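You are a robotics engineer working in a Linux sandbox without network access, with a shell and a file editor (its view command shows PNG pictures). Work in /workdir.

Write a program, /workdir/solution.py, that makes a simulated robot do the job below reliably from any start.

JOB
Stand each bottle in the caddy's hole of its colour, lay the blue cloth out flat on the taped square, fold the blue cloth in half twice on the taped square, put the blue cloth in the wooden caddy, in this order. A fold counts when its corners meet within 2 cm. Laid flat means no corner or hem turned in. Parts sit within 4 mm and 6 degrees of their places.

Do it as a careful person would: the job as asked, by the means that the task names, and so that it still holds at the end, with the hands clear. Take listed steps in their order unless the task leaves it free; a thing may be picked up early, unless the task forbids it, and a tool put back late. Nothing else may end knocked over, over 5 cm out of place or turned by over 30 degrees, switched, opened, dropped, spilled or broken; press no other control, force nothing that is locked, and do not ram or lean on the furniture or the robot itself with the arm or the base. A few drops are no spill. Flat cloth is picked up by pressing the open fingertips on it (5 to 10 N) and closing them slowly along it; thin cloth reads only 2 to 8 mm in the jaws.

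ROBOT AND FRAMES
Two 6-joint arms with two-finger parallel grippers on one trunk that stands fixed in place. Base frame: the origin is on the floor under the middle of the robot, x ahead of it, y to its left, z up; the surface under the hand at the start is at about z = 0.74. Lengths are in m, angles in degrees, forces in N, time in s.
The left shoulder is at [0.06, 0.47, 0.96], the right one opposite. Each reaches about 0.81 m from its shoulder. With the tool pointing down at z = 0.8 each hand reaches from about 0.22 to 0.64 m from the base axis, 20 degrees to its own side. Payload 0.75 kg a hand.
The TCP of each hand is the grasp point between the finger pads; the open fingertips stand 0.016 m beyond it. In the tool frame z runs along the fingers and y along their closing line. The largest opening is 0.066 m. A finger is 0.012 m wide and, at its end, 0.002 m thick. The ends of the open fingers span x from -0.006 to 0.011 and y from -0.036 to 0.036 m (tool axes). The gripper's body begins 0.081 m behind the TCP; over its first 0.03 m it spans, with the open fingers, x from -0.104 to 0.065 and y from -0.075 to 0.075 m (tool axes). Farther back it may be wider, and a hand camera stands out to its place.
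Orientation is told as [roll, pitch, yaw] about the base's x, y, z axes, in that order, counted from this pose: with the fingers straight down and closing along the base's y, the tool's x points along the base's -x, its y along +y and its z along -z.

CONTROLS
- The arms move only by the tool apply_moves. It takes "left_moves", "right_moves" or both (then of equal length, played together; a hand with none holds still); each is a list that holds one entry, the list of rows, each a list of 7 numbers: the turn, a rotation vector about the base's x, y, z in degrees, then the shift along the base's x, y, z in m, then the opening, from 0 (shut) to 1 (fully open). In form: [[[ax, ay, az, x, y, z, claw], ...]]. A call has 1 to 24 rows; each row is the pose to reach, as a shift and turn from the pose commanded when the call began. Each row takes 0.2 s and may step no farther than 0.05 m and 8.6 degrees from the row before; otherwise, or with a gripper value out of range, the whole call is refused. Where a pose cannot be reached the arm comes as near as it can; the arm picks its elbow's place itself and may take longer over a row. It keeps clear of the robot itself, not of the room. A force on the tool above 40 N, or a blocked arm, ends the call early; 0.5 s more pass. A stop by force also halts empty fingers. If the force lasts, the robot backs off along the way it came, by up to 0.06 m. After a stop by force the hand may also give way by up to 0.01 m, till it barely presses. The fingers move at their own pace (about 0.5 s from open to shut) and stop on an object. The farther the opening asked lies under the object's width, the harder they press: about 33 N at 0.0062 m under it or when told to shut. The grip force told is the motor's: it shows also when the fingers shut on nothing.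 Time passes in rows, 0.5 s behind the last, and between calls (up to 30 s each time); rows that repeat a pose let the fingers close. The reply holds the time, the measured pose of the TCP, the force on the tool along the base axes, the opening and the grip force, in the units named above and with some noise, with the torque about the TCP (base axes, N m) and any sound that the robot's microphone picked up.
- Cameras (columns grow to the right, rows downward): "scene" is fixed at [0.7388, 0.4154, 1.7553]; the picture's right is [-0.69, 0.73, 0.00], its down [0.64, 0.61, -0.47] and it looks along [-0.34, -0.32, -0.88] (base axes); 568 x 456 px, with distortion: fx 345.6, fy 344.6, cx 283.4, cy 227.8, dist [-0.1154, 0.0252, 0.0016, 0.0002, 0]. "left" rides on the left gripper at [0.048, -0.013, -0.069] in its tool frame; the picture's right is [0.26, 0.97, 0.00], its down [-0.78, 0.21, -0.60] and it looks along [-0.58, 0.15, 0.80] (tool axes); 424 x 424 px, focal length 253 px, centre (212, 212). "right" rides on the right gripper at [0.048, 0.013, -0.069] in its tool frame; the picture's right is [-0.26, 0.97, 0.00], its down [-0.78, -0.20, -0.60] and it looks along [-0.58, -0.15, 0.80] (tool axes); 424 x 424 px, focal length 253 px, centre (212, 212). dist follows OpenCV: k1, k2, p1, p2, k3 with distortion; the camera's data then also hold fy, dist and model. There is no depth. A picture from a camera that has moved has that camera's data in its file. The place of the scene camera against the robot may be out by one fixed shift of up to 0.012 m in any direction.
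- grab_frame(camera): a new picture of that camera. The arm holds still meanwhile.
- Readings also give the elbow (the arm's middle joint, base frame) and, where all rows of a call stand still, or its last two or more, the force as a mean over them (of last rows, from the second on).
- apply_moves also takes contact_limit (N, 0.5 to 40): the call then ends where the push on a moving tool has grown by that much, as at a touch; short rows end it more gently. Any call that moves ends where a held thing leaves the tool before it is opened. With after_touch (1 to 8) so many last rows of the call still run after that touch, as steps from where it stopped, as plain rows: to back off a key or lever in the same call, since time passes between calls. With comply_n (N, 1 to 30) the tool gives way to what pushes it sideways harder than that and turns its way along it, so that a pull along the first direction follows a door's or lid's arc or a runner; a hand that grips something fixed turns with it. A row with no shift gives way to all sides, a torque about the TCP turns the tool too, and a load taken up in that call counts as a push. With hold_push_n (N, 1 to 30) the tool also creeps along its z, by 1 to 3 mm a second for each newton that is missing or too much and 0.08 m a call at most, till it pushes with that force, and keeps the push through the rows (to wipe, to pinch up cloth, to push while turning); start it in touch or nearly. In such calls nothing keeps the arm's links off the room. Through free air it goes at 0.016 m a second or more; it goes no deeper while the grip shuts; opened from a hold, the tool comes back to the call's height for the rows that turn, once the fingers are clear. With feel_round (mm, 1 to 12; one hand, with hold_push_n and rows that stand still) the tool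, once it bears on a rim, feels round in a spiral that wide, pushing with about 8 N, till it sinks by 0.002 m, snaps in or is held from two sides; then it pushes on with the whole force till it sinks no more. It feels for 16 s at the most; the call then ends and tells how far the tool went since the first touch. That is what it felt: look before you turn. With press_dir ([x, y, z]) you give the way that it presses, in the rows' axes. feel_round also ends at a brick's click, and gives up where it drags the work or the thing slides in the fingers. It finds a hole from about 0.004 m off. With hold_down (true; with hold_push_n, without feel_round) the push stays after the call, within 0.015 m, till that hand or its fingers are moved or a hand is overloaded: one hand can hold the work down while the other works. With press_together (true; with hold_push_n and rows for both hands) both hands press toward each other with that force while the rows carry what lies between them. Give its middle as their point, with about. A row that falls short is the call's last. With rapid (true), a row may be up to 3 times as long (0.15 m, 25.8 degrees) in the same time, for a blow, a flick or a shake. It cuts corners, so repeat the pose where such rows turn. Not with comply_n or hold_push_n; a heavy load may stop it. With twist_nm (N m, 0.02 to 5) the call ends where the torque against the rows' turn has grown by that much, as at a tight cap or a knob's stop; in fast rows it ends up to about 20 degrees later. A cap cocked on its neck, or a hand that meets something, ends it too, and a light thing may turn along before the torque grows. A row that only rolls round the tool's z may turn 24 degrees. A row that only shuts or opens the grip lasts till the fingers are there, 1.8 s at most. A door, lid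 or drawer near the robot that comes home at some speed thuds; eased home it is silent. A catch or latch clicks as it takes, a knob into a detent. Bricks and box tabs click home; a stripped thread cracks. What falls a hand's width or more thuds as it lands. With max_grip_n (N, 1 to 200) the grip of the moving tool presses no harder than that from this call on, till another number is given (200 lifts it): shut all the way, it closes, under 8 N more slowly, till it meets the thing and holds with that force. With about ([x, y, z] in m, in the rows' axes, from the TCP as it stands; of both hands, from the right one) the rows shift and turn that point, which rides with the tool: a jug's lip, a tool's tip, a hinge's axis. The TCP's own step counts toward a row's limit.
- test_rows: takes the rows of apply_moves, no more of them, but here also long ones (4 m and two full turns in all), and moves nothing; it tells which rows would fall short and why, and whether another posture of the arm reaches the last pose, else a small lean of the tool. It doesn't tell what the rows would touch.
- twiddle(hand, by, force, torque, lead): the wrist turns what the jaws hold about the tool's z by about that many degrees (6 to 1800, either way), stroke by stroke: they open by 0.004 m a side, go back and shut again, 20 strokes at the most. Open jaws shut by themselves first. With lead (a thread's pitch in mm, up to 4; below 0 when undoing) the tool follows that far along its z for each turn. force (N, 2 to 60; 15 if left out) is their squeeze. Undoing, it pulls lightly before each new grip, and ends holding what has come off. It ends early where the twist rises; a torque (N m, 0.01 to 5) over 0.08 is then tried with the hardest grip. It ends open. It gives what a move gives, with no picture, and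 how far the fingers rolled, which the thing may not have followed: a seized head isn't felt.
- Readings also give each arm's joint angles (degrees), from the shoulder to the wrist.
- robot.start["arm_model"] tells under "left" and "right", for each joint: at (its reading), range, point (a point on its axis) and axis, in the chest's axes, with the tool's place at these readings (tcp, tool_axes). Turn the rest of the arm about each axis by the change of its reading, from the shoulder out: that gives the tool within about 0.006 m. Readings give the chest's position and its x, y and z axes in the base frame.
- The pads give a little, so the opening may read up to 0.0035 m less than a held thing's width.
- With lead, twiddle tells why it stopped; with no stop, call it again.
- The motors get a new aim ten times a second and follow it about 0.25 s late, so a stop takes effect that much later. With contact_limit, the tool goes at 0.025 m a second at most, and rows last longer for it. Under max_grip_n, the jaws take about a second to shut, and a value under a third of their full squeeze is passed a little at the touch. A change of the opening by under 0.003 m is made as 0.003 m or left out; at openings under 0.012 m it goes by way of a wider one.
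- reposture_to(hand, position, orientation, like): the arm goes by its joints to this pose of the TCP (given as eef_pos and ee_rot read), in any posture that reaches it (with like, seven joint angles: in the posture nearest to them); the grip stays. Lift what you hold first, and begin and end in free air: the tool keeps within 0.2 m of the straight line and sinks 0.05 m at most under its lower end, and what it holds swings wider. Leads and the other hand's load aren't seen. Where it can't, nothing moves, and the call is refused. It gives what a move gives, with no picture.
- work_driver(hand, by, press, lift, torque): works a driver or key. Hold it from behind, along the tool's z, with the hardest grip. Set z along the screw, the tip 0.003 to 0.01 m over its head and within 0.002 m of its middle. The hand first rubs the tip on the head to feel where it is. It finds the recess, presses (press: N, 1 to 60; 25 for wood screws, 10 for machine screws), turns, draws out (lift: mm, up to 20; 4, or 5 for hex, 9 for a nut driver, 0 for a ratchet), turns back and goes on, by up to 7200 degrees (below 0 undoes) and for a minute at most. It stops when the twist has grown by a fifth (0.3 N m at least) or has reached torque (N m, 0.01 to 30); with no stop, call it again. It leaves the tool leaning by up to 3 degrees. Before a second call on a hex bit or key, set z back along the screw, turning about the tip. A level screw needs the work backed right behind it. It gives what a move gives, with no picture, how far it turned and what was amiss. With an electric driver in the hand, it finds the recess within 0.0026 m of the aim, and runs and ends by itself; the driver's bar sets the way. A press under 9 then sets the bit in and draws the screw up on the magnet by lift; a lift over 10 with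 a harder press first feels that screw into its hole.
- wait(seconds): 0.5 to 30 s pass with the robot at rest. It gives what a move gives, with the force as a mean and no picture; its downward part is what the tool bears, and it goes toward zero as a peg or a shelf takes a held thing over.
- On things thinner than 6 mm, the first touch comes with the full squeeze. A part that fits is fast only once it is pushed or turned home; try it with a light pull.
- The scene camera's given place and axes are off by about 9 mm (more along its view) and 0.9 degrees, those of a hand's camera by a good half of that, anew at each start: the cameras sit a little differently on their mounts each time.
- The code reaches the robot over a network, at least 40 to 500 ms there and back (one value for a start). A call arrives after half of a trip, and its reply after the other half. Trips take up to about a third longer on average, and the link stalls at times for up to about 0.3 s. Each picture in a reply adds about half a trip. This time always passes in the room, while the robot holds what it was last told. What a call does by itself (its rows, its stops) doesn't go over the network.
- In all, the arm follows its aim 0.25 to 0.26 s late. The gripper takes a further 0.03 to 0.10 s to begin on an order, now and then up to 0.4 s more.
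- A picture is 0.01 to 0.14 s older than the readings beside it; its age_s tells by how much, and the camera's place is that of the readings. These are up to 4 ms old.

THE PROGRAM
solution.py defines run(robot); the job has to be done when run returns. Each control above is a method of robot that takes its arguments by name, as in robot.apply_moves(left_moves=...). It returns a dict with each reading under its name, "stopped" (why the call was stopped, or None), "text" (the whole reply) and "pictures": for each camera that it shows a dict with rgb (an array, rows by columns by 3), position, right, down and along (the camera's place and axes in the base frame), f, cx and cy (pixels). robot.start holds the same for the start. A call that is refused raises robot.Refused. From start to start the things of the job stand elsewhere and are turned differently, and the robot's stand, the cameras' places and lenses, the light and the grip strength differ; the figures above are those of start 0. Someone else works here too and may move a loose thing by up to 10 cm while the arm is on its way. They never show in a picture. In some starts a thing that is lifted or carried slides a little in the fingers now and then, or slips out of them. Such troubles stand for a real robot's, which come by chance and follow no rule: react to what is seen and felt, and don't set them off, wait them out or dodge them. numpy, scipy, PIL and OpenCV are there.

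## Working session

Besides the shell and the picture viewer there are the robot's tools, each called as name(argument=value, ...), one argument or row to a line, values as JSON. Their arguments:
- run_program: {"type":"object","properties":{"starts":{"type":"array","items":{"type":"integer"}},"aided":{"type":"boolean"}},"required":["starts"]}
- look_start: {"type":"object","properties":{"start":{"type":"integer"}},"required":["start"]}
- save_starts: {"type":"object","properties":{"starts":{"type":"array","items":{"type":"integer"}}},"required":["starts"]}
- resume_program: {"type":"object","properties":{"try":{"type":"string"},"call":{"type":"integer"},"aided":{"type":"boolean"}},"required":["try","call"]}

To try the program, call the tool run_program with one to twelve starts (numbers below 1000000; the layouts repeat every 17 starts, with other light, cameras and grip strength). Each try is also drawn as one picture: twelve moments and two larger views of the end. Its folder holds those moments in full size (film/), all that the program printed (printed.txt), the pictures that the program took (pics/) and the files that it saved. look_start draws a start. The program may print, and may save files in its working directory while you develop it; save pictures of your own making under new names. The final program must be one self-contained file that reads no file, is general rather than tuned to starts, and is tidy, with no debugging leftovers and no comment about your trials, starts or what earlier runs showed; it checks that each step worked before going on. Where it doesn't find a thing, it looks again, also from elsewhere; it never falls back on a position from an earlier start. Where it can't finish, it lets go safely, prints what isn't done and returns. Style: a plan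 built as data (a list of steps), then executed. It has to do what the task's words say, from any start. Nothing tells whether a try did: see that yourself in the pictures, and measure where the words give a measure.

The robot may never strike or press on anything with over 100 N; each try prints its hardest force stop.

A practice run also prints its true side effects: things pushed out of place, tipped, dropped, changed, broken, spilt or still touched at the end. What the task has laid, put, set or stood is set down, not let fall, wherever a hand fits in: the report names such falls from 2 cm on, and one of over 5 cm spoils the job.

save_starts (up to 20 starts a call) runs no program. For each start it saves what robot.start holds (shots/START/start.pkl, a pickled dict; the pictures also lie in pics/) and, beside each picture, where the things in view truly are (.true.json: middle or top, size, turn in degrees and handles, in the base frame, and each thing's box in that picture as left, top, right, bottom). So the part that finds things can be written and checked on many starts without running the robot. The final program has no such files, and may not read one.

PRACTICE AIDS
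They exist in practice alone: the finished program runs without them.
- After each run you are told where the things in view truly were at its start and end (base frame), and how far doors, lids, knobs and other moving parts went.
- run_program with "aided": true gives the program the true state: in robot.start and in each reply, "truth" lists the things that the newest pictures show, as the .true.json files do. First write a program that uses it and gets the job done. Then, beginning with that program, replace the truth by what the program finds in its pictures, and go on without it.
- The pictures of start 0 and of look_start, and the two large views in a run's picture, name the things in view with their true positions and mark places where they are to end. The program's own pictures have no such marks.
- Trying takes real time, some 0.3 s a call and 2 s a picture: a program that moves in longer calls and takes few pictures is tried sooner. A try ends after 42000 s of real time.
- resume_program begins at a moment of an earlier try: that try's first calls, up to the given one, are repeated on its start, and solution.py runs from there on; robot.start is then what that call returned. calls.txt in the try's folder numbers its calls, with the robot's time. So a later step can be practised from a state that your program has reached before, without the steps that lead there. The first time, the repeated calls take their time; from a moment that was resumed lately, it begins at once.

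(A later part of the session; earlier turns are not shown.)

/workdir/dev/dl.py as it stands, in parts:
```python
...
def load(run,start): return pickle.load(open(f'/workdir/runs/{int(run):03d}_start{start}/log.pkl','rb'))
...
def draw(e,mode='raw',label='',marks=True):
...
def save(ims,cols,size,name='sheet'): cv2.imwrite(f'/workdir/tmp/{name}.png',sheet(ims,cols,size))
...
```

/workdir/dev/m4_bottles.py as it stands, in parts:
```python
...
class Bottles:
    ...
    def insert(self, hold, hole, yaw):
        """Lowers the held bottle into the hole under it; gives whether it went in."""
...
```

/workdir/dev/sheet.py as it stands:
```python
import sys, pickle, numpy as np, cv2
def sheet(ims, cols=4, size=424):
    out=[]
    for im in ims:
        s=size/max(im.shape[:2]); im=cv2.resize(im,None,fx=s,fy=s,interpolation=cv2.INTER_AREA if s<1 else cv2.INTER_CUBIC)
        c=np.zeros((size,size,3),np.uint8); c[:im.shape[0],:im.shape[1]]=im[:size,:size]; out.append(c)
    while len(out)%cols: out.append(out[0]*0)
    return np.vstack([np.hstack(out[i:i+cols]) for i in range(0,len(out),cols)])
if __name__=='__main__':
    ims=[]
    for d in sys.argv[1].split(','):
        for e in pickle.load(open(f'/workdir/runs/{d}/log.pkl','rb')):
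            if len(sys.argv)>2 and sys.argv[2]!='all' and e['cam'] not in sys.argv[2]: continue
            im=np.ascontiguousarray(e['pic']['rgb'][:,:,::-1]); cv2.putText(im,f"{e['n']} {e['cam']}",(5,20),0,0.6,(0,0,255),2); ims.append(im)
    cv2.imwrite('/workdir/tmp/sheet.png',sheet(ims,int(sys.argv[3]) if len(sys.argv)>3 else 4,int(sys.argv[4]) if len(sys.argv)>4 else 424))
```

```bash
cd /workdir/dev; cat devlog.py dl.py e7.py m6_plan.py build.py
```

```text
# ---------------------------------------------------------------- development harness (not in the final program)
import os, pickle, re, time, traceback
np.set_printoptions(suppress=True, linewidth=200, precision=4)
START = int((re.findall(r"start(\d+)", os.getcwd()) or [0])[-1])
OUT = open("out.txt", "w") if "runs" in os.getcwd() else None
SPY = None

def say(*a):
    print(f"[{SPY.n} t={SPY.t}]" if SPY else "", *a, file=OUT, flush=True)

class Spy:
    def __init__(self, robot):
        global SPY
        SPY = self
        self.robot, self.start, self.Refused = robot, robot.start, robot.Refused
        self.n, self.t, self.truth, self.log, self.calls, self.tag = 0, 0, robot.start.get("truth"), [], [], ""
        self.last, self.origin, self.known, self.rig = robot.start, np.array([0.432, 0, 0]), {}, None
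        self.note(robot.start)
    def note(self, r):
        if "left_eef_pos" in r: self.last, self.t = r, r["t"]
        for x in r.get("truth") or []:
            self.known[x["name"] + (" top" if "top" in x else "")] = x
            if x["name"] == "taped square": self.origin = np.array([*x["top"][:2], 0])
    def __getattr__(self, name):
        def call(**k):
            r = getattr(self.robot, name)(**k)
            self.n += 1
            self.note(r)
            self.calls.append((name, k, {a: b for a, b in r.items() if a != "pictures"}))
            if r.get("stopped"): say("STOPPED", r["stopped"])
            extra = [l for l in r.get("text", "").split("\n") if name != "grab_frame" and l and not l.startswith(("t:", "left_", "right_", "chest", "left joints", "right joints"))]
            if extra: say("   ", extra)
            return r
        return call
    def cloth(self):
        c = self.known.get("blue cloth")
        return None if c is None else np.array(c["own_corners"]) - self.origin
    def save(self):
        pickle.dump(self.log, open("log.pkl", "wb"))
        pickle.dump(dict(start=self.start, calls=self.calls), open("calls.pkl", "wb"))

_look = Rig.look
def logged_look(self, camera, tag=""):
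    view = _look(self, camera)
    if SPY:
        SPY.rig = self
        state = {k: v for k, v in view.__dict__.items() if k in ("p", "R", "focal", "centre", "lens", "tool")}
        SPY.log.append(dict(n=SPY.n, t=SPY.t, cam=camera, tag=tag or SPY.tag, jpg=cv2.imencode(".png", view.rgb)[1], view=state, clear=np.packbits(view.clear > 0.5),
                            truth=dict(SPY.known), origin=SPY.origin, hands={h: (*a.pose(), a.opening) for h, a in self.arms.items()}))
    return view
Rig.look = logged_look

def show(rig, tag, *hands):
    for h in hands or HANDS:
        a = rig.arms[h]; p, R = a.pose()
        say(tag, h, "p", p, "miss mm", np.round((p - a.aim[0]) * 1000, 1), "deg", round(turn_between(R, a.aim[1]), 1), "F", a.force, "op", a.opening)

def truth_of(colour, place):
    x = SPY.known.get(colour + " squeeze bottle")
    return None if x is None or place is None else (np.round((place - (np.array(x["centre"]) - SPY.origin)[:2]) * 1000, 1).tolist(), round(x["centre"][2] - 0.794, 4), x["tilt"])

def report_bottles(b):
    c = SPY.known.get("wooden caddy")
    say("BOTTLES caddy", np.round(b.caddy.middle, 4), round(b.caddy.yaw, 1), "".join(k[0] for k in b.caddy.colours), "true", c and np.array(c["centre"]) - SPY.origin - [0.0825, 0, 0], "stood", {k: truth_of(k, b.caddy.hole(k)) for k in b.stood}, "loose", {k: truth_of(k, p) for k, p in b.loose.items()})

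def cloth_mm():
    C = SPY.cloth()
    return None if C is None else np.round((C - at([0, 0])) * 1000).astype(int).tolist()

def report_cloth(o):
    SPY.log[-1]["tag"], SPY.log[-2]["tag"] = "surveyr", "surveyl"
    say("SURVEY open", SPY.known.get("blue cloth", {}).get("lies_open"), cloth_mm(), "area", round(o.area / 0.265 ** 2, 2), o.found and [np.round(np.array(x) * k).tolist() for x, k in zip(o.box(), (1000, 1, 1000))])

def report_hold(pinch):
    C = SPY.cloth()
    say("   hold", pinch.hand, "op", round(pinch.arm.opening * 1000, 1), "corners at", None if C is None else np.round(np.linalg.norm(C - pinch.arm.pose()[0], axis=1) * 1000).astype(int).tolist())

def harness(body):
    def run(robot):
        spy = Spy(robot)
        t = time.time()
        try:
            body(spy)
        except Exception:
            say(traceback.format_exc()); print("EXCEPTION")
        finally:
            say("real seconds", round(time.time() - t)); spy.save()
    return run
"""offline helpers: load logged views, make sheets"""
import pickle,sys,glob,os
os.chdir('/workdir/dev')
for _p in sorted(glob.glob('m[0-9]_*.py')): exec(compile(open(_p).read(),_p,'exec'))
from sheet import sheet
def say(*a):
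    if VERBOSE: print(*a)
VERBOSE=bool(os.environ.get('V'))
np.set_printoptions(suppress=True,linewidth=200,precision=4)
def load(run,start): return pickle.load(open(f'/workdir/runs/{int(run):03d}_start{start}/log.pkl','rb'))
def starts(run): return sorted(int(d.split('start')[-1]) for d in glob.glob(f'/workdir/runs/{int(run):03d}_start*'))
def view_of(e):
    v=View.__new__(View); v.__dict__.update(e['view']); v.rgb=cv2.imdecode(e['jpg'],1)
    v.log=np.log(cv2.GaussianBlur(v.rgb.astype(np.float32),(0,0),0.7)+4)
    v.clear=np.unpackbits(e['clear'])[:v.rgb.shape[0]*v.rgb.shape[1]].reshape(v.rgb.shape[:2]).astype(np.float32); return v
def corners(e):
    c=e['truth'].get('blue cloth'); return None if c is None else np.array(c['own_corners'])-e['origin']
def plan_image(v,half=0.26,cell=0.0013,centre=(0,0),h=0.003):
    g=np.arange(half,-half,-cell); P=at(np.stack(np.meshgrid(g+centre[0],g+centre[1],indexing='ij'),-1),h)
    return v.sample(v.rgb,P), (lambda p:(int((half+centre[1]-p[1])/cell),int((half+centre[0]-p[0])/cell)))
def draw(e,mode='raw',label='',marks=True):
    v=view_of(e); c=corners(e)
    if mode=='plan':
        im,px=plan_image(v); pts=[] if c is None else [px(v.hit(v.project(p),0.003)) for p in c]
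    else:
        im=v.rgb; pts=[] if c is None else [tuple(int(x) for x in np.clip(v.project(p),-999,999)) for p in c]
    im=np.ascontiguousarray(im[...,::-1])
    if marks:
        for i,p in enumerate(pts): cv2.circle(im,p,3,[(0,0,255),(0,255,0),(0,255,255),(255,0,255)][i],1)
    if mode=='raw' and e['cam']!='scene': im=np.ascontiguousarray(im[::-1,::-1]) if False else im
    if mode=='zoom' and c is not None:
        m=np.mean(pts,0).astype(int); r=90 if e['cam']=='scene' else 150
        im=cv2.resize(cv2.getRectSubPix(im,(2*r,2*r),(float(m[0]),float(m[1]))),(400,400),interpolation=cv2.INTER_CUBIC)
    cv2.putText(im,f"{label} {e['n']} {e['tag']}",(4,22),0,0.7,(0,0,255),2); return im
def draw_outline(es,label='',half=0.26,cell=0.0013,centre=(0,0),o=None):
    vs=[view_of(e) for e in es]; o=o or Outline(vs); im,px=plan_image(vs[0],half,cell,centre); im=np.ascontiguousarray(im[...,::-1])
    if len(vs)>1:
        im2=plan_image(vs[1],half,cell,centre)[0][...,::-1]; g=np.arange(half,-half,-cell); P=at(np.stack(np.meshgrid(g+centre[0],g+centre[1],indexing='ij'),-1))
        bad=vs[0].sample(vs[0].clear,P)<0.99; im[bad]=im2[bad]
    if o.found:
        for p,t in zip(o.points[::2],o.true_edge[::2]): cv2.circle(im,px(p),0,(255,255,255) if t else (0,0,255))
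        for v in o.vertices:
            cv2.line(im,px(v.place),px(v.place+0.015*v.outward),(0,255,255),1); cv2.putText(im,f"{v.angle:.0f}/{v.unlike_corner:.1f}",px(v.place+0.03*v.outward+[0,0.03]),0,0.42,(0,255,255),1)
    c=corners(es[0])
    if c is not None:
        for i,p in enumerate(c): cv2.circle(im,px(p),3,[(0,0,255),(0,255,0),(0,160,255),(255,0,255)][i],1)
    cv2.putText(im,f"{label} {es[0]['n']} {es[0]['tag']}",(4,18),0,0.6,(0,0,255),2); return im
def save(ims,cols,size,name='sheet'): cv2.imwrite(f'/workdir/tmp/{name}.png',sheet(ims,cols,size))
if __name__=='__main__':
    # dl.py RUN starts|all tag[:mode],tag[:mode] cols size
    run=sys.argv[1]; ss=starts(run) if sys.argv[2]=='all' else sys.argv[2].split(','); ims=[]
    for s in ss:
        L=load(run,s)
        for t in sys.argv[3].split(','):
            t,_,mode=t.partition(':'); es=[e for e in L if t=='all' or e['tag']==t or (t.endswith('*') and e['tag'].startswith(t[:-1]))]
            ims+=[draw(e,mode or 'raw',f's{s}') for e in es] or [np.zeros((9,9,3),np.uint8)]
    save(ims,int(sys.argv[4]),int(sys.argv[5]))
@harness
def run(robot):
    V = START % 17
    TUNE.update(bite=[0.03, 0.022, 0.04][V % 3], wipe=[0.0, 0.03][V // 3 % 2], fold_wipe=[0.0, 0.03][V % 2], shoulder=V % 4 != 3, rounds=7)
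    say(TUNE)
    rig = Rig(robot); get_bearings(rig)
    bottles = Bottles(rig); cloth = Cloth(rig, bottles)
    rig.move(leg(left=resting("left")))
    try: bottles.stand_all()
    except Exception: say(traceback.format_exc())
    SPY.save()
    cloth.lay_flat(); SPY.save()
    say("FOLD 1"); cloth.fold_once()
    say("FOLD 2"); cloth.fold_twice()
    say("STOW"); cloth.stow()
    rig.move(leg(right=to(at((0.0, -0.35), 0.25), tool(0), 1.0))); rig.look("right", "end"); say("END", cloth_mm())
# ---------------------------------------------------------------- the plan

def get_bearings(rig):
    """Finds the taped square and calibrates both arms on it."""
    for hand in HANDS:
        rig.look(hand)
    if not any(rig.find_square(camera) for camera in ("scene", *HANDS)):
        rig.move(leg(**{hand: to([0.3, SIDE[hand] * 0.25, TABLE + 0.35], tool(-SIDE[hand] * 70), 1.0) for hand in HANDS}))
        if not any(rig.find_square(camera) for camera in ("scene", *HANDS)):
            raise Trouble("the taped square is not to be seen")
    for place, height, yaw, lean in (((-0.08, 0.21), 0.35, -90, 10), ((0.0, 0.2), 0.24, -90, 0), ((-0.12, 0.16), 0.25, -20, 0)):
        rig.move(leg(**{h: to(at(np.array(place) * [1, SIDE[h]], height), tool(SIDE[h] * yaw, lean), 1.0) for h in HANDS}),
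                 leg(left=to(), right=to()))
        for hand in HANDS:
            rig.look(hand)
    say("calibrated", [(a.calibrations, a.mount_known) for a in rig.arms.values()], rig.calibration.stand()[0])  #dev
    if min(arm.calibrations for arm in rig.arms.values()) < 1:
        raise Trouble("the tape does not show in the hands' cameras")
import sys,glob,os,shutil
os.chdir('/workdir/dev')
parts=sorted(glob.glob('m[0-9]_*.py'))
if sys.argv[1:] and sys.argv[1]!='final': parts+=['devlog.py']+sys.argv[1:]
src='\n\n'.join(open(p).read().rstrip('\n')+'\n' for p in parts)
if sys.argv[1:]==['final']: src=''.join(l for l in src.splitlines(True) if not l.rstrip().endswith('#dev'))
compile(src,'solution.py','exec')
open('../solution.py','w').write(src); print(parts,len(src.split('\n')),'lines')
```

```bash
cd /workdir; python3 - <<'E'
import sys; sys.path.insert(0,'dev')
import pickle
for k in (0,5,9):
    L=pickle.load(open(f'runs/007_start{k}/log.pkl','rb'))
    print(type(L), len(L))
    for i,e in enumerate(L[:22]):
        print(k,i,{a:(b if isinstance(b,(str,int,float)) else type(b).__name__) for a,b in e.items()}) if k==0 else None
E
```

```text
<class 'list'> 117
0 0 {'n': 1, 't': 0.0, 'cam': 'left', 'tag': '', 'jpg': 'ndarray', 'view': 'dict', 'clear': 'ndarray', 'truth': 'dict', 'origin': 'ndarray', 'hands': 'dict'}
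0 1 {'n': 2, 't': 0.0, 'cam': 'right', 'tag': '', 'jpg': 'ndarray', 'view': 'dict', 'clear': 'ndarray', 'truth': 'dict', 'origin': 'ndarray', 'hands': 'dict'}
0 2 {'n': 3, 't': 0.0, 'cam': 'scene', 'tag': '', 'jpg': 'ndarray', 'view': 'dict', 'clear': 'ndarray', 'truth': 'dict', 'origin': 'ndarray', 'hands': 'dict'}
0 3 {'n': 5, 't': 4.0, 'cam': 'left', 'tag': '', 'jpg': 'ndarray', 'view': 'dict', 'clear': 'ndarray', 'truth': 'dict', 'origin': 'ndarray', 'hands': 'dict'}
0 4 {'n': 6, 't': 4.0, 'cam': 'right', 'tag': '', 'jpg': 'ndarray', 'view': 'dict', 'clear': 'ndarray', 'truth': 'dict', 'origin': 'ndarray', 'hands': 'dict'}
0 5 {'n': 8, 't': 6.1, 'cam': 'left', 'tag': '', 'jpg': 'ndarray', 'view': 'dict', 'clear': 'ndarray', 'truth': 'dict', 'origin': 'ndarray', 'hands': 'dict'}
0 6 {'n': 9, 't': 6.1, 'cam': 'right', 'tag': '', 'jpg': 'ndarray', 'view': 'dict', 'clear': 'ndarray', 'truth': 'dict', 'origin': 'ndarray', 'hands': 'dict'}
0 7 {'n': 11, 't': 9.3, 'cam': 'left', 'tag': '', 'jpg': 'ndarray', 'view': 'dict', 'clear': 'ndarray', 'truth': 'dict', 'origin': 'ndarray', 'hands': 'dict'}
0 8 {'n': 12, 't': 9.3, 'cam': 'right', 'tag': '', 'jpg': 'ndarray', 'view': 'dict', 'clear': 'ndarray', 'truth': 'dict', 'origin': 'ndarray', 'hands': 'dict'}
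0 9 {'n': 15, 't': 13.5, 'cam': 'right', 'tag': '', 'jpg': 'ndarray', 'view': 'dict', 'clear': 'ndarray', 'truth': 'dict', 'origin': 'ndarray', 'hands': 'dict'}
0 10 {'n': 17, 't': 15.4, 'cam': 'right', 'tag': '', 'jpg': 'ndarray', 'view': 'dict', 'clear': 'ndarray', 'truth': 'dict', 'origin': 'ndarray', 'hands': 'dict'}
0 11 {'n': 19, 't': 18.9, 'cam': 'right', 'tag': '', 'jpg': 'ndarray', 'view': 'dict', 'clear': 'ndarray', 'truth': 'dict', 'origin': 'ndarray', 'hands': 'dict'}
0 12 {'n': 24, 't': 27.5, 'cam': 'right', 'tag': '', 'jpg': 'ndarray', 'view': 'dict', 'clear': 'ndarray', 'truth': 'dict', 'origin': 'ndarray', 'hands': 'dict'}
0 13 {'n': 26, 't': 28.4, 'cam': 'right', 'tag': 'overhole', 'jpg': 'ndarray', 'view': 'dict', 'clear': 'ndarray', 'truth': 'dict', 'origin': 'ndarray', 'hands': 'dict'}
0 14 {'n': 31, 't': 36.4, 'cam': 'right', 'tag': '', 'jpg': 'ndarray', 'view': 'dict', 'clear': 'ndarray', 'truth': 'dict', 'origin': 'ndarray', 'hands': 'dict'}
0 15 {'n': 33, 't': 40.1, 'cam': 'right', 'tag': '', 'jpg': 'ndarray', 'view': 'dict', 'clear': 'ndarray', 'truth': 'dict', 'origin': 'ndarray', 'hands': 'dict'}
0 16 {'n': 35, 't': 43.0, 'cam': 'right', 'tag': '', 'jpg': 'ndarray', 'view': 'dict', 'clear': 'ndarray', 'truth': 'dict', 'origin': 'ndarray', 'hands': 'dict'}
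0 17 {'n': 37, 't': 46.9, 'cam': 'right', 'tag': '', 'jpg': 'ndarray', 'view': 'dict', 'clear': 'ndarray', 'truth': 'dict', 'origin': 'ndarray', 'hands': 'dict'}
0 18 {'n': 39, 't': 49.7, 'cam': 'right', 'tag': '', 'jpg': 'ndarray', 'view': 'dict', 'clear': 'ndarray', 'truth': 'dict', 'origin': 'ndarray', 'hands': 'dict'}
0 19 {'n': 41, 't': 53.4, 'cam': 'right', 'tag': '', 'jpg': 'ndarray', 'view': 'dict', 'clear': 'ndarray', 'truth': 'dict', 'origin': 'ndarray', 'hands': 'dict'}
0 20 {'n': 43, 't': 56.3, 'cam': 'right', 'tag': '', 'jpg': 'ndarray', 'view': 'dict', 'clear': 'ndarray', 'truth': 'dict', 'origin': 'ndarray', 'hands': 'dict'}
0 21 {'n': 45, 't': 60.1, 'cam': 'right', 'tag': '', 'jpg': 'ndarray', 'view': 'dict', 'clear': 'ndarray', 'truth': 'dict', 'origin': 'ndarray', 'hands': 'dict'}
<class 'list'> 126
<class 'list'> 105
```

```bash
cd /workdir; cat > dev/t20.py <<'E'
from dl import *
ims=[]
for s,ns in ((0,(17,19,24,33)),(5,(17,19)),(9,(33,38,44,46,51)),(8,(19,))):
    L=load(7,s)
    for e in L:
        if e['n'] in ns: ims.append(draw(e,'raw',f's{s}',False))
save(ims,4,400)
E
python3 dev/t20.py; for k in 2 3 4 6 7 8 10 11; do echo "== $k"; grep -E "close" runs/007_start$k/out.txt | cut -c1-120 | head -4; done
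```

```text
== 2
[19 t=19.3] close white 31 {'teal': [-1.2, -0.8], 'white': [-37.1, 47.1]} true ([-37.1, 48.2], 0.0, 0)
[21 t=22.0] close white 84 {'violet': [-0.2, -0.2]} true None
[27 t=31.8] close white 31 {'teal': [-0.4, 0.6], 'white': [1.0, 0.0]} true ([1.1, 1.1], 0.0, 0)
[47 t=62.1] close violet 85 {} true None
== 3
[19 t=26.2] close white 63 {'white': [1.0, 0.0], 'black': [0.1, 0.3]} true ([1.0, 1.6], 0.0, 0)
[34 t=52.8] close violet 35 {} true None
[38 t=60.2] close violet 35 {} true None
[42 t=67.6] close violet 35 {} true None
== 4
[19 t=21.5] close white 53 {'white': [1.0, -0.8], 'black': [1.7, 1.8]} true ([2.6, 1.1], 0.0, 0)
[39 t=51.7] close violet 87 {} true None
[45 t=63.3] close violet 87 {} true None
[51 t=74.4] close violet 87 {} true None
== 6
[19 t=19.3] close white 25 {'white': [0.0, -0.4]} true ([0.9, 0.7], 0.0, 0)
[35 t=41.7] close violet 49 {} true None
[39 t=47.0] close violet 49 {} true None
[43 t=52.7] close violet 49 {} true None
== 7
[19 t=19.2] close white 60 {'white': [0.6, 0.4], 'black': [0.0, 2.3]} true ([1.5, 1.3], 0.0, 0)
[30 t=35.8] close white 60 {'white': [0.6, 0.4], 'black': [-0.5, 1.8]} true ([1.9, 0.9], 0.0, 0)
[49 t=64.2] close violet 90 {} true None
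[55 t=75.2] close violet 91 {} true None
== 8
[19 t=25.2] close white 80 {} true None
[25 t=37.2] close white 80 {} true None
[31 t=49.6] close white 80 {} true None
[37 t=62.1] close white 80 {} true None
== 10
[19 t=20.8] close white 52 {'white': [0.0, -1.5], 'black': [0.7, 2.5]} true ([1.1, 1.0], 0.0, 0)
[30 t=38.7] close white 52 {'white': [0.0, -1.1], 'black': [0.7, 2.0]} true ([1.0, 1.5], 0.0, 0)
[50 t=70.4] close violet -46 {'violet': [2.1, -1.8]} true ([3.2, -0.9], 0.0, 0)
[67 t=102.8] close teal 23 {} true None
== 11
[19 t=28.0] close white 29 {} true None
[27 t=48.3] close white 28 {} true None
[33 t=60.8] close white 29 {} true None
[39 t=73.5] close white 29 {} true None
```

View /workdir/tmp/sheet.png

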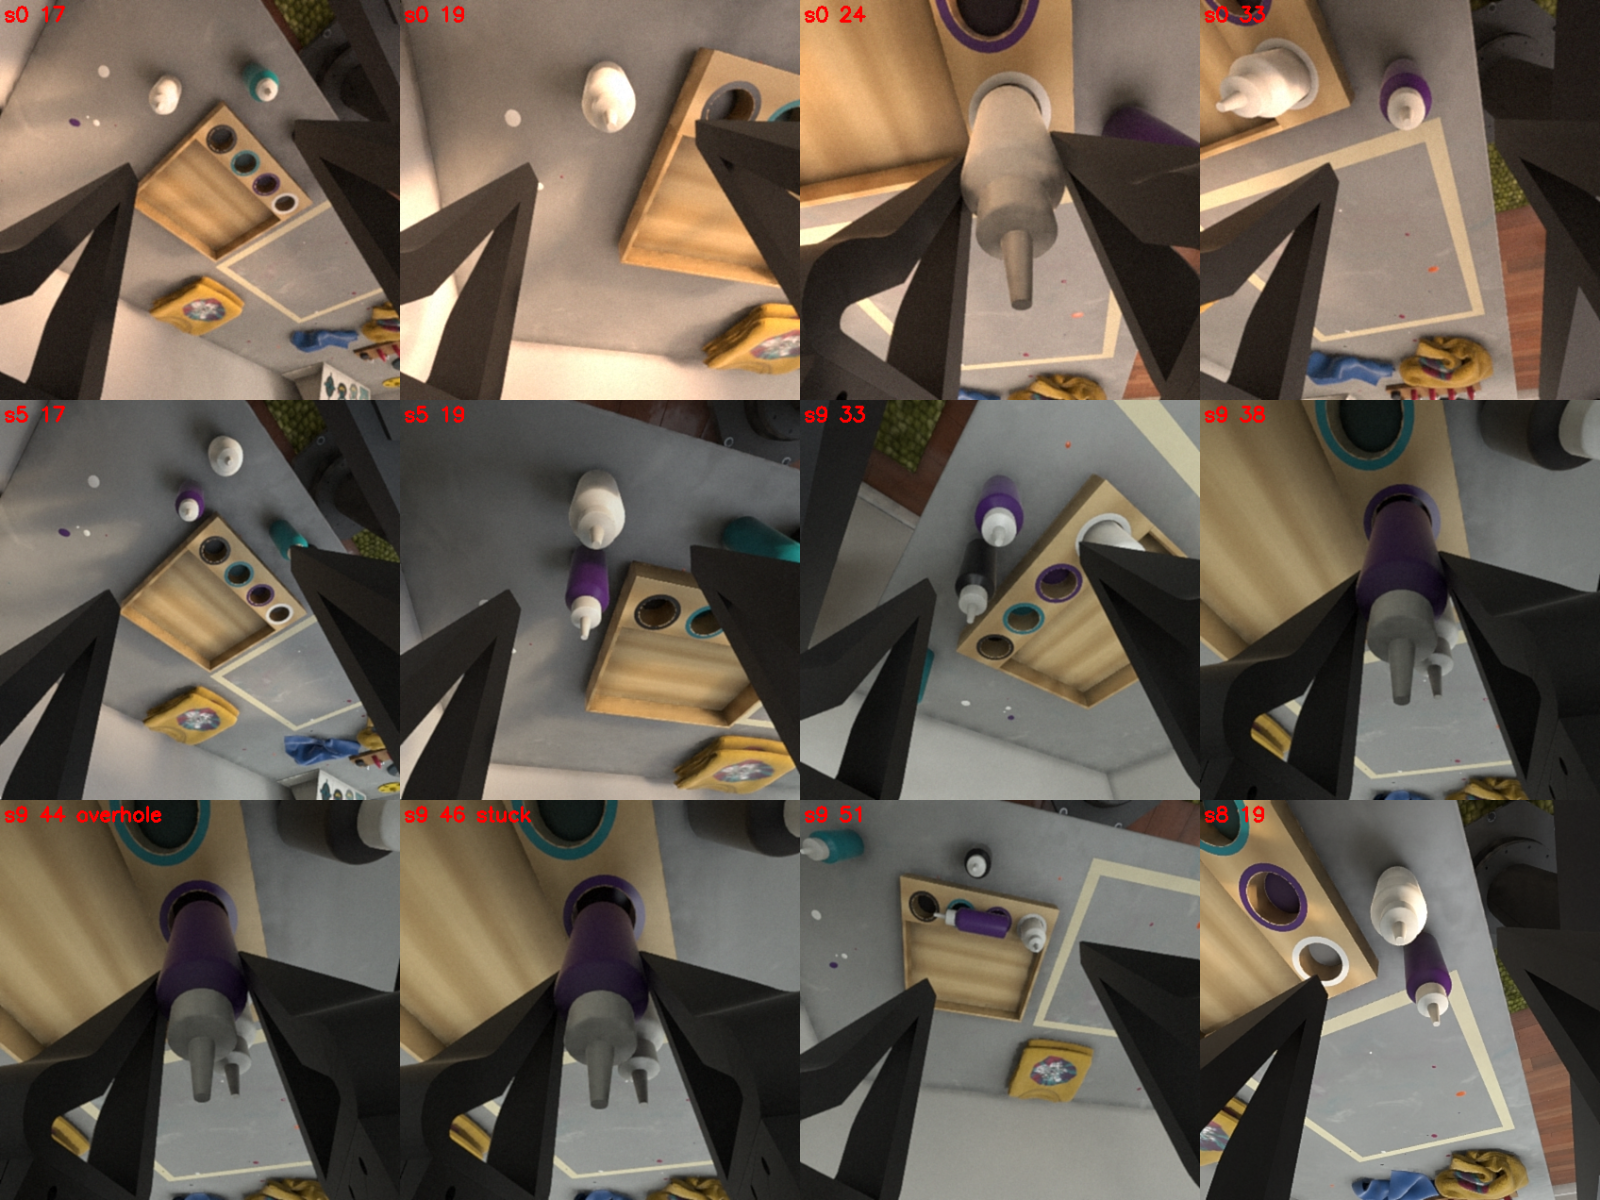

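```bash
cd /workdir; for k in 2 7 10; do echo "== $k"; grep -E "close|grasp|ring|over hole|entered|felt|down right|STOPPED" runs/007_start$k/out.txt | cut -c1-170 | head -17; done
```

```text
== 2
[19 t=19.3] close white 31 {'teal': [-1.2, -0.8], 'white': [-37.1, 47.1]} true ([-37.1, 48.2], 0.0, 0)
[21 t=22.0] close white 84 {'violet': [-0.2, -0.2]} true None
[27 t=31.8] close white 31 {'teal': [-0.4, 0.6], 'white': [1.0, 0.0]} true ([1.1, 1.1], 0.0, 0)
[30 t=36.3] grasp right p [-0.1603 -0.3439  0.7854] miss mm [-2.4 -1.  -0.6] deg 0.7 F [ 0.2 -0.9 -0.4] op 0.033
[32 t=40.8] ring [-0.2 -0.4] 0.38 op 0.0324
[37 t=45.8] over hole right p [-0.0679 -0.2689  0.8201] miss mm [-1.5 -0.5 -1.3] deg 0.4 F [-2.2 -2.4 -2.8] op 0.0324
[39 t=47.8] entered right p [-0.066  -0.2668  0.8073] miss mm [0.5 1.5 1.9] deg 0.4 F [0.2 0.  2.4] op 0.0324
[40 t=49.0] down right p [-0.0653 -0.2647  0.7921] miss mm [0.6 2.1 2.7] deg 0.3 F [0.7 0.1 2.7] op 0.0324
[47 t=62.1] close violet 85 {} true None
[53 t=72.8] close violet 85 {} true None
[59 t=83.8] close violet 85 {} true None
[65 t=94.3] close violet 85 {} true None
[71 t=104.5] close violet 85 {} true None
[77 t=115.2] close violet 85 {} true None
[89 t=146.9] close violet 85 {} true None
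[193 t=338.9] STOPPED stopped in row 2 (right hand): the held thing left the tool; the commanded pose is now the measured one
== 7
[19 t=19.2] close white 60 {'white': [0.6, 0.4], 'black': [0.0, 2.3]} true ([1.5, 1.3], 0.0, 0)
[21 t=22.8] grasp right p [-0.1498 -0.3903  0.7844] miss mm [-0.3 -0.6 -1.6] deg 0.5 F [-1.   0.4  2.4] op 0.0336
[22 t=24.9] STOPPED stopped in row 5 (right hand): the held thing left the tool; the commanded pose is now the measured one
[23 t=24.9] ring [0.2 0. ] 0.35 op 0.0147
[30 t=35.8] close white 60 {'white': [0.6, 0.4], 'black': [-0.5, 1.8]} true ([1.9, 0.9], 0.0, 0)
[33 t=40.7] grasp right p [-0.1492 -0.3899  0.7866] miss mm [-1.1 -0.8  0.6] deg 0.3 F [0.6 0.3 0.2] op 0.033
[35 t=43.9] ring [-0.2  1.2] 0.36 op 0.0327
[39 t=47.3] over hole right p [-0.0667 -0.2658  0.8227] miss mm [-0.2 -0.4  0.1] deg 0.3 F [ 0.4 -0.3 -0.1] op 0.0327
[41 t=48.9] entered right p [-0.0673 -0.2658  0.8072] miss mm [-0.9 -0.4  0.6] deg 0.4 F [0.5 0.6 2.6] op 0.0327
[42 t=50.1] down right p [-0.0674 -0.2661  0.7917] miss mm [-0.1 -0.3  1.1] deg 0.3 F [ 1.8 -0.4  5.2] op 0.0327
[49 t=64.2] close violet 90 {} true None
[55 t=75.2] close violet 91 {} true None
[61 t=86.2] close violet 91 {} true None
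[67 t=97.3] close violet 91 {} true None
[73 t=107.7] close violet 91 {} true None
[79 t=118.4] close violet 91 {} true None
[85 t=129.5] close violet 91 {} true None
== 10
[19 t=20.8] close white 52 {'white': [0.0, -1.5], 'black': [0.7, 2.5]} true ([1.1, 1.0], 0.0, 0)
[21 t=24.6] grasp right p [-0.1674 -0.4277  0.784 ] miss mm [-0.5 -0.7 -2. ] deg 0.6 F [ 0.4 -0.1  5.4] op 0.0326
[22 t=27.0] STOPPED stopped in row 6 (right hand): the held thing left the tool; the commanded pose is now the measured one
[23 t=27.0] ring [-8.4 -8.4] 0.0 op 0.0078
[30 t=38.7] close white 52 {'white': [0.0, -1.1], 'black': [0.7, 2.0]} true ([1.0, 1.5], 0.0, 0)
[33 t=43.4] grasp right p [-0.1699 -0.4268  0.7861] miss mm [-1.9 -1.3  0.1] deg 0.4 F [6.8 1.9 0.1] op 0.0326
[35 t=47.1] ring [-1.4 -0.4] 0.36 op 0.0322
[40 t=51.7] over hole right p [-0.0687 -0.2692  0.822 ] miss mm [-0.7 -0.9 -0.1] deg 0.4 F [ 5.7  4.3 -3.4] op 0.0322
[42 t=53.4] entered right p [-0.0674 -0.2681  0.8078] miss mm [0.7 0.1 1.7] deg 0.3 F [1.1 2.2 3.7] op 0.0322
[43 t=54.7] down right p [-0.0675 -0.268   0.7913] miss mm [-0.1  0.2  1.2] deg 0.4 F [1.1 1.6 4.2] op 0.0322
[50 t=70.4] close violet -46 {'violet': [2.1, -1.8]} true ([3.2, -0.9], 0.0, 0)
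[53 t=75.0] grasp right p [-0.1438 -0.2555  0.7848] miss mm [-0.  -0.6 -1.2] deg 0.3 F [4.2 3.3 0.1] op 0.0326
[56 t=84.0] ring [-1.4 -1.2] 0.42 op 0.0322
[57 t=85.1] over hole right p [-0.0682 -0.3225  0.8206] miss mm [-0.1 -0.4 -0.2] deg 0.3 F [1.2 0.2 2.5] op 0.0322
[59 t=86.8] entered right p [-0.0677 -0.3205  0.804 ] miss mm [ 0.5  1.6 -0.8] deg 0.6 F [0.4 1.2 2.8] op 0.0322
[60 t=88.1] down right p [-0.0667 -0.3201  0.7896] miss mm [1.  0.5 0.8] deg 0.7 F [ 0.3 -0.4  9.9] op 0.0326
[67 t=102.8] close teal 23 {} true None
```

```bash
cd /workdir; cat > dev/t20.py <<'E'
from dl import *
ims=[]
for s in (1,2,3,4,6,7,10):
    L=load(7,s)
    for i,e in enumerate(L):
        if e['cam']=='right' and e['hands']['right'][2]<0.04 and e['hands']['right'][2]>0.02 : ims.append(draw(e,'raw',f's{s}',False))
print(len(ims))
save(ims,5,330)
E
python3 dev/t20.py
```

```text
16
```

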